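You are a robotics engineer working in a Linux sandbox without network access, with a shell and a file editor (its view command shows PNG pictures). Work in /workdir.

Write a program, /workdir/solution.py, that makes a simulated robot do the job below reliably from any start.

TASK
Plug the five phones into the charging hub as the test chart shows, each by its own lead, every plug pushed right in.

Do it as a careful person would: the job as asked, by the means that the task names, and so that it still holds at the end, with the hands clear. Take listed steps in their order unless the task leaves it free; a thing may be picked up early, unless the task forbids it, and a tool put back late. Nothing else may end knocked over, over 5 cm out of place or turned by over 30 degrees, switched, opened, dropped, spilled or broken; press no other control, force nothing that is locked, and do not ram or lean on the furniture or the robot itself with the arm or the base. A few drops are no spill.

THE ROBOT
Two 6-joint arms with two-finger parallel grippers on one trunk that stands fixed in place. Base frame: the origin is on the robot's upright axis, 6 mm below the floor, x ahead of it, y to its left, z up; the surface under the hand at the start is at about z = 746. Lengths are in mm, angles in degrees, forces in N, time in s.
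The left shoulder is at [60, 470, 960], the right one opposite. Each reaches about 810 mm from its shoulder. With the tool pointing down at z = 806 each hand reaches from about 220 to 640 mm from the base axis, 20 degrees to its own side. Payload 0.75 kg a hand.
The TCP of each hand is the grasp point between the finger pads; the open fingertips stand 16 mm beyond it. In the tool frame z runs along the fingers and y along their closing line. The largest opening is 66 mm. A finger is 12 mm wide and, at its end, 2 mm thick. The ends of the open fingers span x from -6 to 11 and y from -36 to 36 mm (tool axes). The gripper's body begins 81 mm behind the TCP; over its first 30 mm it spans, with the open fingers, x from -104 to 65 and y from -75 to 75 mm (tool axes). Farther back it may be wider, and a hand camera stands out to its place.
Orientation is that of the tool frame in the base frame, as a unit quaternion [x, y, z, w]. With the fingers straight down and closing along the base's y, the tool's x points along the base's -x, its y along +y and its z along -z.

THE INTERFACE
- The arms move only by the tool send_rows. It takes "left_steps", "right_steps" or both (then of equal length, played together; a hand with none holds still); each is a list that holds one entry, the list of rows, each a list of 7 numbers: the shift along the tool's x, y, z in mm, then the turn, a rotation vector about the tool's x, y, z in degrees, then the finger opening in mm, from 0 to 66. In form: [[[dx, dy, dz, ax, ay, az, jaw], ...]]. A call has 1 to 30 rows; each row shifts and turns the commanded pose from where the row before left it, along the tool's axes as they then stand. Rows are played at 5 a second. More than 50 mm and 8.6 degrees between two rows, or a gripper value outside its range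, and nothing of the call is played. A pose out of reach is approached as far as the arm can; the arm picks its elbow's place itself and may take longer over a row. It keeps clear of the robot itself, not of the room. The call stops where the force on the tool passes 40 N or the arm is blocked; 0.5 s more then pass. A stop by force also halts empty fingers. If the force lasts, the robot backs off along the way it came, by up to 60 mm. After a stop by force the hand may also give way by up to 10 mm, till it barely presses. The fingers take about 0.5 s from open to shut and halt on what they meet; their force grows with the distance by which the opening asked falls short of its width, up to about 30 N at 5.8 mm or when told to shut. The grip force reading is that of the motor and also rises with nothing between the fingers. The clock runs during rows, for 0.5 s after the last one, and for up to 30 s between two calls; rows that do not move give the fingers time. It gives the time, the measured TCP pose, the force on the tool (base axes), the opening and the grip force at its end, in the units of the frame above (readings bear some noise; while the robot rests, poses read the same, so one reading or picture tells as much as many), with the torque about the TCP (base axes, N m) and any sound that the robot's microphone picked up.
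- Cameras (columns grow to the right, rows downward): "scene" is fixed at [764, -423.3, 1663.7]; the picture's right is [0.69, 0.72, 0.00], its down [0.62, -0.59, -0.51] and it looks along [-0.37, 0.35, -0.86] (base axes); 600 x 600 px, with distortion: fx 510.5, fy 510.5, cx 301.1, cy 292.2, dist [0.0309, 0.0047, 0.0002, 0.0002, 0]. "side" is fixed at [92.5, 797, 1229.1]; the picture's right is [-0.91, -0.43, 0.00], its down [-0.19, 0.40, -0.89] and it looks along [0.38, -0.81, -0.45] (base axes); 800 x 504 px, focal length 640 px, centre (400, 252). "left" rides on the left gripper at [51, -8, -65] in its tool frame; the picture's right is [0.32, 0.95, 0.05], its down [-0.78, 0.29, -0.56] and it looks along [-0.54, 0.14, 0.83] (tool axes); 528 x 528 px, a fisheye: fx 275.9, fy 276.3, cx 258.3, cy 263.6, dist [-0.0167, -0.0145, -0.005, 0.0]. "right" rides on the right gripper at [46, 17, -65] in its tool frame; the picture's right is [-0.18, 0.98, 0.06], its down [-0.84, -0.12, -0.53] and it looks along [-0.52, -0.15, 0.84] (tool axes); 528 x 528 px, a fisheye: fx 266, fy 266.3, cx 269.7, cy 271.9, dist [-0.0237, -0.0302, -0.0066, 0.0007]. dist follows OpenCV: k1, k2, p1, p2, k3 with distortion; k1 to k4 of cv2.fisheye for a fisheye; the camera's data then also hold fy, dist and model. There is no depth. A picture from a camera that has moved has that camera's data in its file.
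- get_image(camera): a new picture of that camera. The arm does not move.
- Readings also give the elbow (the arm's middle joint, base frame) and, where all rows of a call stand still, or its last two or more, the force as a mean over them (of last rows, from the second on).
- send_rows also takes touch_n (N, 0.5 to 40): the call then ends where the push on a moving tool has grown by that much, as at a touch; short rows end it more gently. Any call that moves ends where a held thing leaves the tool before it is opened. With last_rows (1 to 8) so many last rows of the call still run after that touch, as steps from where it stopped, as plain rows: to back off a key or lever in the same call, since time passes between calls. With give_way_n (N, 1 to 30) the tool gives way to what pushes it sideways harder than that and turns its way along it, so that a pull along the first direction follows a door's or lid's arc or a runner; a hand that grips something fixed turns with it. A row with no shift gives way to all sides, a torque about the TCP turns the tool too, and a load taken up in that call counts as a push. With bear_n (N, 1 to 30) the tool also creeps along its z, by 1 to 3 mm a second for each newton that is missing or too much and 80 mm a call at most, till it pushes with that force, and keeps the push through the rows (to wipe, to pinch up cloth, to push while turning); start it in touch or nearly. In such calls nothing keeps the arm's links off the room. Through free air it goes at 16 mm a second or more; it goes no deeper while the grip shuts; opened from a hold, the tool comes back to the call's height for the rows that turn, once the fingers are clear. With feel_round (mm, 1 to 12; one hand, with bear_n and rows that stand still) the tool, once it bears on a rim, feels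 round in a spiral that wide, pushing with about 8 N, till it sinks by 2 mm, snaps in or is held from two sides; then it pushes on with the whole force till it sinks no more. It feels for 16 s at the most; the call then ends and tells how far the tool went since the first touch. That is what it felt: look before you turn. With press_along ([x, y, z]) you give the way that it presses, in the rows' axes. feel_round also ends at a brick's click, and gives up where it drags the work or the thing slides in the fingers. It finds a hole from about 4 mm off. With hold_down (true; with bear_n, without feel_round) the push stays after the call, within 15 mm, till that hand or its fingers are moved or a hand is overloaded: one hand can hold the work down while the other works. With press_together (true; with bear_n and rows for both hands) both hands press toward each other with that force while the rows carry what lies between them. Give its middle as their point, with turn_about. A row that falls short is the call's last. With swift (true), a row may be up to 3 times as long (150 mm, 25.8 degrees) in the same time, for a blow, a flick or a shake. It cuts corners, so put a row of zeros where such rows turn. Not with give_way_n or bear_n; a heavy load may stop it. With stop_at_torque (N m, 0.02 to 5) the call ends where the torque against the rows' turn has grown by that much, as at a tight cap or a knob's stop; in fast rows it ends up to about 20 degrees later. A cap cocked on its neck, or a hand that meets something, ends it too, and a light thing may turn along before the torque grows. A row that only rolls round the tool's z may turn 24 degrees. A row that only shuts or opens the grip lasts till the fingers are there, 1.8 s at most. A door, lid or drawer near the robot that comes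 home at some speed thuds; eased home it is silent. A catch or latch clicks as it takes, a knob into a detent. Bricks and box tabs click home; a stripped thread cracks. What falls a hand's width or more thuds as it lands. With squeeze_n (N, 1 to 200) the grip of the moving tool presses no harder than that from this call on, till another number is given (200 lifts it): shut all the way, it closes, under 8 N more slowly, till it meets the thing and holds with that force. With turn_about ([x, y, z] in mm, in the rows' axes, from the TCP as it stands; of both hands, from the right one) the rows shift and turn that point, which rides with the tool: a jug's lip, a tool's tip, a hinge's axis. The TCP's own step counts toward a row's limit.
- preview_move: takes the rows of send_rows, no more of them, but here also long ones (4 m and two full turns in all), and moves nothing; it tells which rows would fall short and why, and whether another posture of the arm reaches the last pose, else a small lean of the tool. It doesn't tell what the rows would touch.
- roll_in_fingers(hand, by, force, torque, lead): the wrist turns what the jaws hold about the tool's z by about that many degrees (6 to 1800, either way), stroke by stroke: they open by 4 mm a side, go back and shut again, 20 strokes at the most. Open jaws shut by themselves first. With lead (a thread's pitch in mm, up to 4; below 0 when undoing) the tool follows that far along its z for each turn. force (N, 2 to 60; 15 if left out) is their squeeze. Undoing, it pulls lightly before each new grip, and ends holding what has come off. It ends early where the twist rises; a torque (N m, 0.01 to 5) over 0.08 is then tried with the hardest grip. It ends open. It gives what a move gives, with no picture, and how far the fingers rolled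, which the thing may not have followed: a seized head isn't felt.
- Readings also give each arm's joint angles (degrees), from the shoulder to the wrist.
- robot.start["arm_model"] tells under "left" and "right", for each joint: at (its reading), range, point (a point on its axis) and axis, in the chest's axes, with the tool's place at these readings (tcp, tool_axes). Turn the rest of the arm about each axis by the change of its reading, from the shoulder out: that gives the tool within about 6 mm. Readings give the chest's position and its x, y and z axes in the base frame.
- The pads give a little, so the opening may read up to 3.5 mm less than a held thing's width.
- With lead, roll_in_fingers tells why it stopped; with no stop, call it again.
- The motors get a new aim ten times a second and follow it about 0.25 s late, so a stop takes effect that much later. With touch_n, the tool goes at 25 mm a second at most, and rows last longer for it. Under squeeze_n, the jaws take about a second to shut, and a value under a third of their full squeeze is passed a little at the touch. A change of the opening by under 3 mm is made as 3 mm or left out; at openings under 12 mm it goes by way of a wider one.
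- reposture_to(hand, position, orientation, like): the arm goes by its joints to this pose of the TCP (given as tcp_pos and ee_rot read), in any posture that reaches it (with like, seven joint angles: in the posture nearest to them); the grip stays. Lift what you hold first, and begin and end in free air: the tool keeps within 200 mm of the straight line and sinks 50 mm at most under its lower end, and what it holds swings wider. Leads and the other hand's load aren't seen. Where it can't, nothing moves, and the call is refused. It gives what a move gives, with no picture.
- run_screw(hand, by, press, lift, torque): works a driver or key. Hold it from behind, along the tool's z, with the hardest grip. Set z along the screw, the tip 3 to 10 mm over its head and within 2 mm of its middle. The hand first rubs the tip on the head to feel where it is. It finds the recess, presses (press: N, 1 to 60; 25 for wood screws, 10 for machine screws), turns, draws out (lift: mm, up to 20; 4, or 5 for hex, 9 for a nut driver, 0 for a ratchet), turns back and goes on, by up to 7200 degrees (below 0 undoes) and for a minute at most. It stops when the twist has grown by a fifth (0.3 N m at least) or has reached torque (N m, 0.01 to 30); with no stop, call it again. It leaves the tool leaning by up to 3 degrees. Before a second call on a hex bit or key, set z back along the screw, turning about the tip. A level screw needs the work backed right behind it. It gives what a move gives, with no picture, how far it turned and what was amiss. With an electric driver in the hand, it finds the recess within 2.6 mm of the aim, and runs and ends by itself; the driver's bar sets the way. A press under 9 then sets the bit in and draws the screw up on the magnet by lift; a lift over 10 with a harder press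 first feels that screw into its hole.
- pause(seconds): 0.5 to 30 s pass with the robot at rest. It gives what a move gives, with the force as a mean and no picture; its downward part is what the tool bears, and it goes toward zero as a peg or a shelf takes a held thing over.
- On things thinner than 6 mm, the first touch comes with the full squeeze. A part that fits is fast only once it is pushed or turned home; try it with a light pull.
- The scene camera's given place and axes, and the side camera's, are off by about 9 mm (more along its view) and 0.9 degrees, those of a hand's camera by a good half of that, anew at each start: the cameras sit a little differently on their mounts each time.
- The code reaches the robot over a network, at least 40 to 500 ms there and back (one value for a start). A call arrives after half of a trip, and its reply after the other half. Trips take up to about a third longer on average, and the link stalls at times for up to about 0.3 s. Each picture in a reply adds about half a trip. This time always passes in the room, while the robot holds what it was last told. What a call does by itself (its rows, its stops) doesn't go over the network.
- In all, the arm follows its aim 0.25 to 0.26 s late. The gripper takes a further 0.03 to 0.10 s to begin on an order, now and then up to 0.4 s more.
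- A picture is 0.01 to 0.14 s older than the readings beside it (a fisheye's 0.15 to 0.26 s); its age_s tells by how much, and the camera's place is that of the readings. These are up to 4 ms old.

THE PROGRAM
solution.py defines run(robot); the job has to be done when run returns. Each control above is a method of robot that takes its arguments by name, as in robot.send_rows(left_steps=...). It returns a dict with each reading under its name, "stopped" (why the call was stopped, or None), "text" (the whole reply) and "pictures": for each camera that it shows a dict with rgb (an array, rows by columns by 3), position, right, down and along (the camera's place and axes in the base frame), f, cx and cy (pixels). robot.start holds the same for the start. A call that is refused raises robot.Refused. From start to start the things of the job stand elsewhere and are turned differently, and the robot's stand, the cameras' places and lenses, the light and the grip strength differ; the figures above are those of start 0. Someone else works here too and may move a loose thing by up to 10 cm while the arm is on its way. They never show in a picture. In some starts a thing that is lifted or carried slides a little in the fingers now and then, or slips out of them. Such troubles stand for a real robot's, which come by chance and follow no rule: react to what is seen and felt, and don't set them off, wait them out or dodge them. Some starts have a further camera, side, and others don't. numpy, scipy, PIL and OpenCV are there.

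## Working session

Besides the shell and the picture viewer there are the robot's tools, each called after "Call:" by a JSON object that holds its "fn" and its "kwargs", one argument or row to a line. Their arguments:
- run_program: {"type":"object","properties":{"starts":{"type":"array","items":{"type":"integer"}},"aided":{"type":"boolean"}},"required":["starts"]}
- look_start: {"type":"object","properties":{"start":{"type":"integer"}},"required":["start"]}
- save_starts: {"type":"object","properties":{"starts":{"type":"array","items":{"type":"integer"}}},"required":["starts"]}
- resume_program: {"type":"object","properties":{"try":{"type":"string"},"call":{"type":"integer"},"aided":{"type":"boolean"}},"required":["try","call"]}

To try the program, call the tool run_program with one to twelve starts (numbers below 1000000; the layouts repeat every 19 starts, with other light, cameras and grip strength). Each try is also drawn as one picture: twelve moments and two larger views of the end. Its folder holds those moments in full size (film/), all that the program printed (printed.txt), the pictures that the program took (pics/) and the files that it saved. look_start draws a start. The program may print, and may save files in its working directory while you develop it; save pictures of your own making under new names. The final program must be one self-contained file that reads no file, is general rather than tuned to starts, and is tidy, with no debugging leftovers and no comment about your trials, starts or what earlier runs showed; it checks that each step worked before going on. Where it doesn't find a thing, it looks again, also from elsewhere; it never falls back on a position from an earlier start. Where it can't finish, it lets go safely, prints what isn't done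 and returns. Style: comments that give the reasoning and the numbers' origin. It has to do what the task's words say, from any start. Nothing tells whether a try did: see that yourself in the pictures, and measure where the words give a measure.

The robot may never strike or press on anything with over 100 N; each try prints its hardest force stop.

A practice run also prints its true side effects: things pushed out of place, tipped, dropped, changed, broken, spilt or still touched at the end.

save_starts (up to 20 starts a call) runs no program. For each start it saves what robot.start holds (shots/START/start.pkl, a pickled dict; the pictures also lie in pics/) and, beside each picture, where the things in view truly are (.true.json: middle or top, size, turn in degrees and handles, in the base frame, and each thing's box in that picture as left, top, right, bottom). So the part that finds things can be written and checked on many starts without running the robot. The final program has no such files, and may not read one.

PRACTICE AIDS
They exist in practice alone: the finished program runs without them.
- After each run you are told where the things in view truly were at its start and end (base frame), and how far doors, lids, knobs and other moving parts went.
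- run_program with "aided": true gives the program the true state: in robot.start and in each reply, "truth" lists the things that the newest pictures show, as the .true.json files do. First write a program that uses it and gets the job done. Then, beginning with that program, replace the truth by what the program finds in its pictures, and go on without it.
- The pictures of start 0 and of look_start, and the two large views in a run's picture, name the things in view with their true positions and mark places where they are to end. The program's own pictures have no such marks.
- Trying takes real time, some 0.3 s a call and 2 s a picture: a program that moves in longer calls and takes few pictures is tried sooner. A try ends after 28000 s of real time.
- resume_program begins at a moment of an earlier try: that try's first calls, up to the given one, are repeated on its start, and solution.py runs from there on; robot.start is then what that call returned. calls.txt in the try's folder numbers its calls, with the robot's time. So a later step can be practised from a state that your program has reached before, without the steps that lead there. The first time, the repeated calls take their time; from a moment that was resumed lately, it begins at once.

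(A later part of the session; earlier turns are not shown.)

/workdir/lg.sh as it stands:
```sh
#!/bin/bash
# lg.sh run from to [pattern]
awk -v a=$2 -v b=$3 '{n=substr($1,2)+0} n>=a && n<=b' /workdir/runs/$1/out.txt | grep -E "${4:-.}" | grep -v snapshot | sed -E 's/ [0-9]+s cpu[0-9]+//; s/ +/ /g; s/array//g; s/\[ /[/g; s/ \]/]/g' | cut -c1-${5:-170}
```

```bash
cd /workdir; ./lg.sh 024_start25 0 100
```

```text
[7] at [0.82 -0.01 -0.29] [-0.17 -0.71 -0.84 -0.29 0.38 0.12]
[9] runup 2 0 [-0.2 1.9 0.2] [-0.27 -0.45 -1.26 0.04 0.1 -0.18]
[11] runup 2 0 [-0.7 2. -0.8] [-0.33 -0.53 -1.31 0.13 0.07 -0.4]
[13] runup 2 0 [-0.8 1.7 -0.3] [-0.3 -0.5 -1.22 -0.11 0.05 -0.16]
[15] runup 20 0.5 [-0.6 0.6 -0.71] [-0.34 -0.73 -0.87 -0.15 -0.05 -0.19]
[17] runup 20 0.5 [-2. 0.9 -0.9] [-0.41 -0.57 -1.16 -0.25 -0.02 -0.23]
[19] runup 20 0.5 [-2.39 1.39 -1.] [-0.43 -0.48 -1.34 -0.19 -0.02 -0.22]
[21] runup 20 1 [-2.8 1.3 -1.3] [-0.52 -0.46 -1.49 0.03 0.07 -0.81]
[23] runup 20 1 [-4.4 1. -1.7] [-0.64 -0.38 -1.68 -0.08 0.1 -0.64]
[25] runup 20 1 [-3.99 0.48 -1.5] [-0.62 -0.26 -1.93 0.07 0.58 -0.79]
[27] runup 20 2 [-5.69 1.48 -2.4] [-0.69 -0.15 -2.21 -0.11 0.42 -1.]
[29] runup 20 2 [-6.1 -0.31 -2.29] [-0.85 -0.3 -1.99 0.06 0.46 -1.16]
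[31] runup 6 1 [-5.41 0. -2.5] [-0.79 -0.33 -1.99 0.14 0.52 -1.48]
[33] runup 6 1 [-6.39 1.2 -2.4] [-0.84 -0.15 -2.29 0.21 0.37 -1.14]
[35] runup 6 1 [-6.9 0.4 -2.5] [-0.89 -0.16 -2.28 0.11 0.48 -1.09]
[36] step 0.5 [-6.5 0.5 -3.] [-0.87 -0.14 -2.39 0.08 0.6 -1.36]
[37] step 1.0 [-6. -0.1 -3.1] [-0.9 -0.29 -2.11 0. 0.42 -1.37]
[38] step 1.5 [-5.49 -0.01 -3.01] [-0.91 -0.24 -2.21 0.08 0.51 -1.33]
[39] step 2.0 [-3.8 -1.29 -2.89] [-0.84 -0.41 -1.9 0.02 0.69 -1.12]
[40] step 2.5 [-4. -0.49 -3.29] [-0.86 -0.37 -2.01 -0.03 0.5 -1.09]
[41] step 3.0 [-3.68 0.07 -3.11] [-0.85 -0.25 -2.19 -0.02 0.55 -1.25]
[42] step 3.5 [-3.99 0.7 -3.4] [-0.9 -0.26 -2.19 -0.07 0.24 -1.16]
[43] step 4.0 [-3.1 0.1 -3.4] [-0.89 -0.23 -2.29 0.04 0.57 -1.21]
[44] back 0.5 [-3.4 0.6 -3.6] [-0.77 -0.55 -2.1 -0.09 0.5 -0.95]
[45] back 1.0 [-2.9 0.41 -3.4] [-0.64 -0.88 -1.89 0.01 0.68 -1.31]
[46] back 1.5 [-3.1 1.6 -4.19] [-0.53 -1.21 -1.81 0.11 0.58 -1.45]
[47] back 1.75 [-3.5 1.9 -4.4] [-0.46 -1.37 -1.71 -0.06 0.51 -1.21]
[48] back 2.0 [-3.2 2.7 -4.1] [-0.42 -1.48 -1.7 0.22 0.44 -1.69]
[49] back 2.25 [-3.49 3. -4.6] [-0.37 -1.64 -1.7 0.21 0.48 -1.57]
[50] back 2.5 [-3.99 2.99 -4.6] [-0.34 -1.71 -1.76 0.17 0.63 -1.52]
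[51] back 2.75 [-4.7 3.49 -3.] [-0.29 -1.65 -1.69 -0.02 0.39 -1.3]
[52] back 3.0 [-5.19 3. -3.] [-0.34 -1.83 -1.59 0.11 0.41 -1.52]
[53] back 3.25 [-6.71 3.61 -1.4] [-0.37 -1.61 -1.86 0.03 0.37 -1.23]
[54] back 3.5 [-6.8 3.1 -0.89] [-0.33 -1.71 -1.79 0.02 0.53 -1.4]
[55] back 3.75 [-6.8 2.89 1.1] [-0.34 -1.69 -1.71 0.21 0.5 -1.47]
```

```bash
cd /workdir && wc -l src/* && cat build.sh && cat src/00_head.py src/10_arm.py
```

```text
    85 src/00_head.py
   290 src/10_arm.py
   285 src/20_view.py
   207 src/30_ports.py
    70 src/40_chart.py
   288 src/50_plugs.py
   162 src/60_looking.py
   554 src/70_job.py
  1941 total
#!/bin/bash
# usage: build.sh [extra files...]  -> development build;  build.sh final -> final program
cd /workdir
if [ "$1" = final ]; then cat src/*.py | grep -v '#DBG' > solution.py; else cat src/*.py "$@" dev/harness.py > solution.py; fi
python3 -m py_compile solution.py
"""Plug five phones into the charging hub as the test chart shows."""
import collections
import functools
import itertools

import cv2
import numpy as np
from scipy import special
from scipy.optimize import least_squares, linear_sum_assignment
from scipy.spatial import ConvexHull
from scipy.spatial.transform import Rotation

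cv2.setNumThreads(1)


class Trouble(Exception):
    """A step did not work; the message says which."""


# ---------------------------------------------------------------- geometry

UP = np.array([0.0, 0.0, 1.0])
CORNERS = np.array(list(itertools.product((-0.5, 0.5), repeat=3)))


def turn(vector):
    """Rotation matrix of a rotation vector (radians)."""
    return cv2.Rodrigues(np.asarray(vector, float))[0]


def turn_vector(matrix):
    return Rotation.from_matrix(matrix).as_rotvec()


def heading(yaw):
    """Level frame whose x points `yaw` radians left of the base's x."""
    return turn(UP * yaw)


def tool_axes(yaw, lean, roll=0.0):
    """Fingers down, closing across the heading, then leaned so that they point ahead along it (radians)."""
    return heading(yaw) @ turn([roll, 0, 0]) @ turn([0, -lean, 0]) @ np.diag([-1.0, 1.0, -1.0])


def wrap(angle):
    return (angle + np.pi) % (2 * np.pi) - np.pi


def unit(vector):
    return vector / np.linalg.norm(vector, axis=-1, keepdims=True)


def cross(a, b):
    """np.cross without its overhead, which would dominate the kinematics."""
    return a[..., [1, 2, 0]] * b[..., [2, 0, 1]] - a[..., [2, 0, 1]] * b[..., [1, 2, 0]]


def blur(image, sigma):
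    return cv2.GaussianBlur(image, (0, 0), sigma)


def masked_blur(image, mask, sigma):
    """Local mean over the masked pixels alone."""
    weight = blur(mask, sigma) + 1e-4
    if image.ndim == 3:
        return blur(image * mask[..., None], sigma) / weight[..., None]
    return blur(image * mask, sigma) / weight


def peak(score):
    """Sub-pixel (row, column) of a map's maximum, its value and its weakest curvature; None on the border."""
    i, j = np.unravel_index(score.argmax(), score.shape)
    if not (0 < i < score.shape[0] - 1 and 0 < j < score.shape[1] - 1):
        return None
    s = score[i - 1:i + 2, j - 1:j + 2].tolist()
    gi, gj = (s[2][1] - s[0][1]) / 2, (s[1][2] - s[1][0]) / 2
    a, c = 2 * s[1][1] - s[2][1] - s[0][1], 2 * s[1][1] - s[1][2] - s[1][0]
    b = (s[2][0] + s[0][2] - s[2][2] - s[0][0]) / 4
    det = a * c - b * b
    if det <= 1e-12:
        return np.array([i, j], float), s[1][1], 0.0
    shift = np.clip([(c * gi - b * gj) / det, (a * gj - b * gi) / det], -1, 1)
    return shift + [i, j], s[1][1], (a + c) / 2 - np.hypot((a - c) / 2, b)


# ---------------------------------------------------------------- the arms

JOINTS = [0, 1, 3, 4, 5, 6]     # the third of the seven readings is a joint that this arm lacks
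JAW_OPEN = 66.0
# Corners of a finger in the tool frame, y counted from its pad; traced from the hand cameras' pictures.
FINGER = np.array([[x, y, 16.0] for x in (8.3, -2.3) for y in (0, 2)]
                  + [[x, y, -52.0] for x in (30, -25) for y in (6, 26)] + [[-25, y, -85.0] for y in (6, 45)])
STIFFNESS = np.array([78.0, 270, 250, 52, 80, 20])      # of the joints, N m a radian; measured by pressing
MOST_BEND = 0.12        # radians; with a joint 7.5 degrees off its order, the robot takes the arm to be blocked

# What calibration finds for an arm, and how far each part is expected to be off (radians, mm, pixels).
ZEROS, MOUNT_SHIFT, MOUNT_TURN, FLEX, BASE_SHIFT, BASE_TILT, LENS = (
    slice(0, 6), slice(6, 9), slice(9, 12), slice(12, 18), slice(18, 21), slice(21, 23), slice(23, 26))
ERROR_SPREAD = np.r_[[0.02] * 3, [0.05] * 3, [5.0] * 3, [0.008] * 3, [0.001] * 3, [0.005] * 3,
                     [1.5] * 3, [0.005] * 2, 0.003, 1.0, 1.0]


class Chain:
    """One arm's kinematics: as the motors read it, and as it truly stands once calibrated."""

    def __init__(self, start, side):
        model = start["arm_model"][side]
        chest, axes = np.array(start["chest position"]), np.array(start["chest axes"])
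        self.at = np.radians(model["at"])[JOINTS]
        self.range = np.radians(model["range"])[JOINTS]
        self.points = np.array(model["point"])[JOINTS] @ axes + chest
        self.axes = unit(np.array(model["axis"])[JOINTS] @ axes)
        self.tcp = np.array(model["tcp"]) @ axes + chest
        self.tool = Rotation.from_matrix((np.array(model["tool_axes"]) @ axes).T).as_matrix()
        eye, eye_axes = picture_pose(start["pictures"][side])
        self.given_mount = self.tool.T @ (eye - self.tcp), self.tool.T @ eye_axes
        self.errors = np.zeros(len(ERROR_SPREAD))

    def links(self, q):
        """TCP, tool axes, and each joint's axis and a point on it."""
        R, shift = np.eye(3), np.zeros(3)
        axes, points = np.empty((6, 3)), np.empty((6, 3))
        for j in range(6):
            axes[j], points[j] = R @ self.axes[j], R @ self.points[j] + shift
            R = R @ turn(self.axes[j] * (q[j] - self.at[j]))
            shift = points[j] - R @ self.points[j]
        return R @ self.tcp + shift, R @ self.tool, axes, points

    def jacobian(self, q, point=None):
        tcp, _, axes, points = self.links(q)
        return np.vstack([cross(axes, (tcp if point is None else point) - points).T, axes.T])

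    def weight(self, q):
        """Torque of gravity on each joint (N m), with rough masses: only its pattern matters, its size is fitted."""
        tcp, _, axes, points = self.links(q)
        torque = np.zeros(6)
        for kg, place, last in ((0.8, 0.3 * points[1] + 0.7 * points[2], 2), (0.75, points[3], 3),
                                (0.9, 0.58 * points[4] + 0.42 * tcp, 5)):
            torque[:last] -= kg * 9.81e-3 * cross(axes, place - points)[:last, 2]
        return torque

    def solve(self, p, R, q):
        """Motor angles near q at which the pose is read; None where there are none."""
        q = np.array(q, float)
        for _ in range(30):
            tcp, tool, axes, points = self.links(q)
            J = np.vstack([cross(axes, tcp - points).T, axes.T * 200])
            miss = np.r_[p - tcp, cv2.Rodrigues(R @ tool.T)[0].ravel() * 200]
            if miss @ miss < 1e-4:
                return q
            step = np.linalg.solve(J.T @ J + np.eye(6), J.T @ miss)
            q += step * min(1.0, 0.4 / np.abs(step).max())
            q[2] = max(q[2], 0.22)      # the elbow is straight at 11 degrees; never go through that
        return None

    def true_pose(self, q):
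        e = self.errors
        tcp, tool, _, points = self.links(q + e[ZEROS] + e[FLEX] * self.weight(q))
        tilt = turn([*e[BASE_TILT], 0])
        return points[1] + tilt @ (tcp - points[1]) + e[BASE_SHIFT], tilt @ tool

    def true_solve(self, p, R, q):
        """Motor angles at which the tool truly has this pose; None where there are none."""
        e = self.errors
        tilt, shoulder = turn([*e[BASE_TILT], 0]), self.points[1]
        bent = self.solve(shoulder + tilt.T @ (p - e[BASE_SHIFT] - shoulder), tilt.T @ R, q + e[ZEROS])
        return None if bent is None else bent - e[ZEROS] - e[FLEX] * self.weight(bent - e[ZEROS])

    def mount(self):
        """The camera's true place and axes in the tool frame."""
        return (self.given_mount[0] + self.errors[MOUNT_SHIFT],
                turn(self.errors[MOUNT_TURN]) @ self.given_mount[1])

    def postures(self, p, R):
        """The motor angles, wrist bent one way and the other, at which the tool truly has this pose."""
        upper, fore = self.points[2] - self.points[1], self.points[4] - self.points[2]
        wrist = p - R[:, 2] * np.linalg.norm(self.tcp - self.points[4]) - self.points[1]
        a, b, d = np.linalg.norm([upper, fore, wrist], axis=1)
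        if not 100 < d < a + b:
            return []
        upper, fore, line = (np.arctan2(np.hypot(v[0], v[1]), v[2]) for v in (upper, fore, wrist))
        shoulder = line - np.arccos((a * a + d * d - b * b) / (2 * a * d)) - upper
        elbow = line + np.arccos((b * b + d * d - a * a) / (2 * b * d)) - fore - shoulder
        q = np.array([np.arctan2(wrist[1], wrist[0]) * self.axes[0, 2], self.at[1] + shoulder, self.at[2] + elbow, 0, 0, 0])
        _, tool, axes, _ = self.links(q)
        M, senses = tool.T @ R, np.sign((axes[3:] * tool.T[[2, 1, 2]]).sum(1))
        found = []
        for way in (1, -1):
            q[3:] = senses * [np.arctan2(way * M[1, 2], way * M[0, 2]), way * np.arccos(np.clip(M[2, 2], -1, 1)),
                              np.arctan2(way * M[2, 1], -way * M[2, 0])]
            found.append(self.true_solve(p, R, q - self.errors[ZEROS]))
        return [q for q in found if q is not None and self.margin(q) > 1.5]

    def margin(self, q):
        return np.degrees(min((q - self.range[:, 0]).min(), (self.range[:, 1] - q).min()))

    def room(self, p, R):
        """Degrees left to the nearest joint stop, straight elbow or straight wrist; below 0 if out of reach."""
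        # The elbow counts half: it turns twice as far as the shoulder for the same reach.
        return max((min(self.margin(q), (np.degrees(q[2]) - 24) / 2, abs(np.degrees(q[4])) - 4)
                    for q in self.postures(p, R)), default=-90.0)


class Arm:
    """Moves one hand to true poses.

    Each joint is a spring with dry friction: it rests `sag` from its order and starts to move only once the
    order is a further `band` away. Both are learned from the moves themselves and added to every order.
    """

    def __init__(self, robot, side):
        self.robot, self.side = robot, side
        self.sign = 1.0 if side == "left" else -1.0
        self.chain = Chain(robot.start, side)
        self.lens = Lens(robot.start["pictures"][side])
        self.snaps = 0                  # how many have been heard
        self.take_reading(robot.start)
        self.order = self.q.copy()
        self.jaw = JAW_OPEN
        self.way = np.zeros(6)          # the side of its friction band on which each joint's order lies
        self.trim = np.zeros(6)         # what the fitted lag missed at the present posture
        self.lags = [[] for _ in range(6)]
        self.lag_fit = self.first_lag_fit()

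    @staticmethod
    def first_lag_fit():
        """Per joint: offset, sag per N m, band, band per N m; sizes typical of this kind of arm."""
        return np.radians([[0, 0, 0.25, 0], [0, -0.14, 0.2, 0.05], [0, -0.18, 0.2, 0.06],
                           [0, -0.5, 0.15, 0], [0, -0.4, 0.12, 0], [0, 0, 0.3, 0]])

    def take_reading(self, reply):
        """The joint angles come in tenths of a degree (1 mm at the hand); the TCP reading sharpens them."""
        self.reply = reply
        self.snaps += "snap" in reply.get("text", "")
        q = np.radians(reply[self.side + "_joint angles"])[JOINTS]
        tcp, tool, _, _ = self.chain.links(q)
        read = Rotation.from_quat(reply[self.side + "_ee_rot"]).as_matrix()
        weight = np.array([20.0] * 3 + [1000.0] * 3)
        miss = np.r_[reply[self.side + "_tcp_pos"] - tcp, turn_vector(read @ tool.T)] * weight
        J = self.chain.jacobian(q) * weight[:, None]
        self.q = q + np.linalg.solve(J.T @ J + np.eye(6) * 1e6, J.T @ miss)
        self.p, self.R = self.chain.true_pose(self.q)
        self.width = reply[self.side + "_width"]
        self.force = np.array(reply.get(self.side + "_mean force", reply[self.side + "_wrist_force"]))

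    def lag(self, q, way):
        """How far the order must lie from q to bring each joint there, moving in the sense `way`."""
        load = self.chain.weight(q)
        return (self.lag_fit * np.c_[np.ones(6), load, way, way * np.abs(load)]).sum(1)

    def at_ease(self):
        """The order under which the arm stays where it is and presses on nothing."""
        return self.q + self.lag(self.q, np.zeros(6))

    def learn_lag(self, moved):
        load = self.chain.weight(self.q)
        prior = np.diag([0.05, 4.0, 0.5, 25.0])
        for j in np.flatnonzero(moved):
            self.lags[j].append([1, load[j], self.way[j], self.way[j] * abs(load[j]), self.order[j] - self.q[j]])
            rows = np.array(self.lags[j][-120:])
            A, b = rows[:, :4], rows[:, 4]
            self.lag_fit[j] = np.linalg.solve(A.T @ A + prior, A.T @ b + prior @ self.first_lag_fit()[j])

    def rows(self, orders):
        """Rows that take the ordered pose through these joint orders, split where one would be too long."""
        rows = []
        for order in orders:
            p0, R0 = self.chain.links(self.order)[:2]
            p1, R1 = self.chain.links(order)[:2]
            twist = turn_vector(R0.T @ R1)
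            parts = int(max(np.linalg.norm(p1 - p0) / 49, np.degrees(np.linalg.norm(twist)) / 8.4)) + 1
            for k in range(parts):
                shift = (R0 @ turn(twist * k / parts)).T @ (p1 - p0) / parts
                rows.append([float(v) for v in (*shift, *np.degrees(twist / parts), self.jaw)])
            self.order = np.array(order)
        return rows

    def play(self, orders, **options):
        rows = self.rows(orders)
        for k in range(0, len(rows), 30):
            self.take_reading(self.robot.send_rows(**{self.side + "_steps": [rows[k:k + 30]]}, **options))
            if self.reply["stopped"] or "out of reach" in self.reply["text"]:
                why = self.reply["stopped"] or "out of reach"
                self.regain()
                raise Trouble(f"the {self.side} arm was stopped ({why})")

    def regain(self):
        """At the start and after a stop the robot's order is unknown; reposture_to sets it to a known pose."""
        order = self.at_ease()
        p, R = self.chain.links(order)[:2]
        like = np.insert(np.degrees(order), 2, 0.0)
        try:
            self.take_reading(self.robot.reposture_to(hand=self.side, position=p.tolist(), like=like.tolist(),
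                                                      orientation=Rotation.from_matrix(R).as_quat().tolist()))
        except self.robot.Refused:
            pass
        self.order, self.way = order, np.zeros(6)

    def path(self, points, R, step=30.0):
        """Joint angles that lead the TCP in straight lines through the points and leave the tool with axes R.

        On the way the wrist's joints just turn evenly. Holding the tool's axes to a course instead would whip
        the forearm round whenever the wrist comes near to straight.
        """
        def effort(q):
            return abs(q[3] - self.q[3]) + 4 * max(0.0, abs(q[3]) - 1.7)

        goal = min(self.chain.postures(np.asarray(points[-1], float), R), key=effort, default=None)
        if goal is None:
            raise Trouble(f"the {self.side} arm does not reach {np.round(points[-1])}")
        corners = np.array([self.p, *points], float)
        lengths = np.linalg.norm(np.diff(corners, axis=0), axis=1) + 1e-6
        turning = lengths.copy()
        if len(lengths) > 2:            # rise and descend with hardly any turning
            turning[[0, -1]] *= 0.15
        shares = np.r_[0, np.cumsum(turning)] / turning.sum()
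        low, high = self.chain.range[:3, 0] + [0.04, 0.04, 0.35], self.chain.range[:3, 1] - 0.04
        path = []
        for k, length in enumerate(lengths):
            swing = np.degrees(np.abs(goal - self.q).max()) * (shares[k + 1] - shares[k])
            for part in np.linspace(0, 1, int(max(length / step, swing / 7)) + 2)[1:]:
                q = self.q + (goal - self.q) * (shares[k] + part * (shares[k + 1] - shares[k]))
                for _ in range(3):
                    J = self.chain.jacobian(q)[:3, :3]
                    miss = corners[k] + part * (corners[k + 1] - corners[k]) - self.chain.true_pose(q)[0]
                    q[:3] = np.clip(q[:3] + np.linalg.solve(J.T @ J + 100 * np.eye(3), J.T @ miss), low, high)
                path.append(q)
        return path[:-1] + [goal]

    def move(self, p, R, step=30.0):
        self.follow(self.path([p], R, step))

    def follow(self, path):
        """Go through joint angles in free air."""
        if len(path) > 2:               # ease into the end, so that no joint coasts past it
            path[-1:] = [path[-2] + (path[-1] - path[-2]) * share for share in (0.6, 0.9, 1.0)]
        orders, before, run = [], self.q, np.zeros(6)
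        for q in path:
            change = q - before
            run = np.where(change * run < 0, 0, run) + change
            self.way = np.clip(self.way + change / np.radians(0.1), -1, 1)
            self.trim *= np.exp(-np.abs(change).max() / np.radians(15))
            orders.append(q + self.lag(q, self.way) + self.trim)
            before = q
        self.play(orders + orders[-1:])
        moved = (np.abs(run) > np.radians(0.5)) & (np.abs(path[-1] - self.q) < np.radians(2.0))
        self.learn_lag(moved)
        missed = self.order - self.q - self.lag(self.q, self.way)
        self.trim += 0.6 * moved * (missed - self.trim)

    def press(self, p, R, point, loads, lead):
        """Bend the joints' springs so that a point of the tool exerts these loads (force and torque) in turn.

        `lead` is how far the order lay ahead of the joints as they came this way through free air.
        """
        q = self.chain.true_solve(p, R, self.q)
        if q is None:
            raise Trouble(f"the {self.side} arm is at the end of its reach")
        J = self.chain.jacobian(self.q + self.chain.errors[ZEROS], self.p + self.R @ point)
        J[:3] /= 1000
        orders = self.q + np.clip(q - self.q + lead + loads @ J / STIFFNESS, -MOST_BEND, MOST_BEND)
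        self.play([(self.order + orders[0]) / 2, *orders])

    def relax(self):
        self.way = np.zeros(6)
        self.play([(self.order + self.at_ease()) / 2, self.at_ease()])

    def grip(self, jaw, rows=3, **options):
        self.jaw = float(jaw)
        self.play([self.order] * rows, **options)

    def look(self):
        return View(self, self.robot.get_image(camera=self.side)["pictures"][self.side])
```

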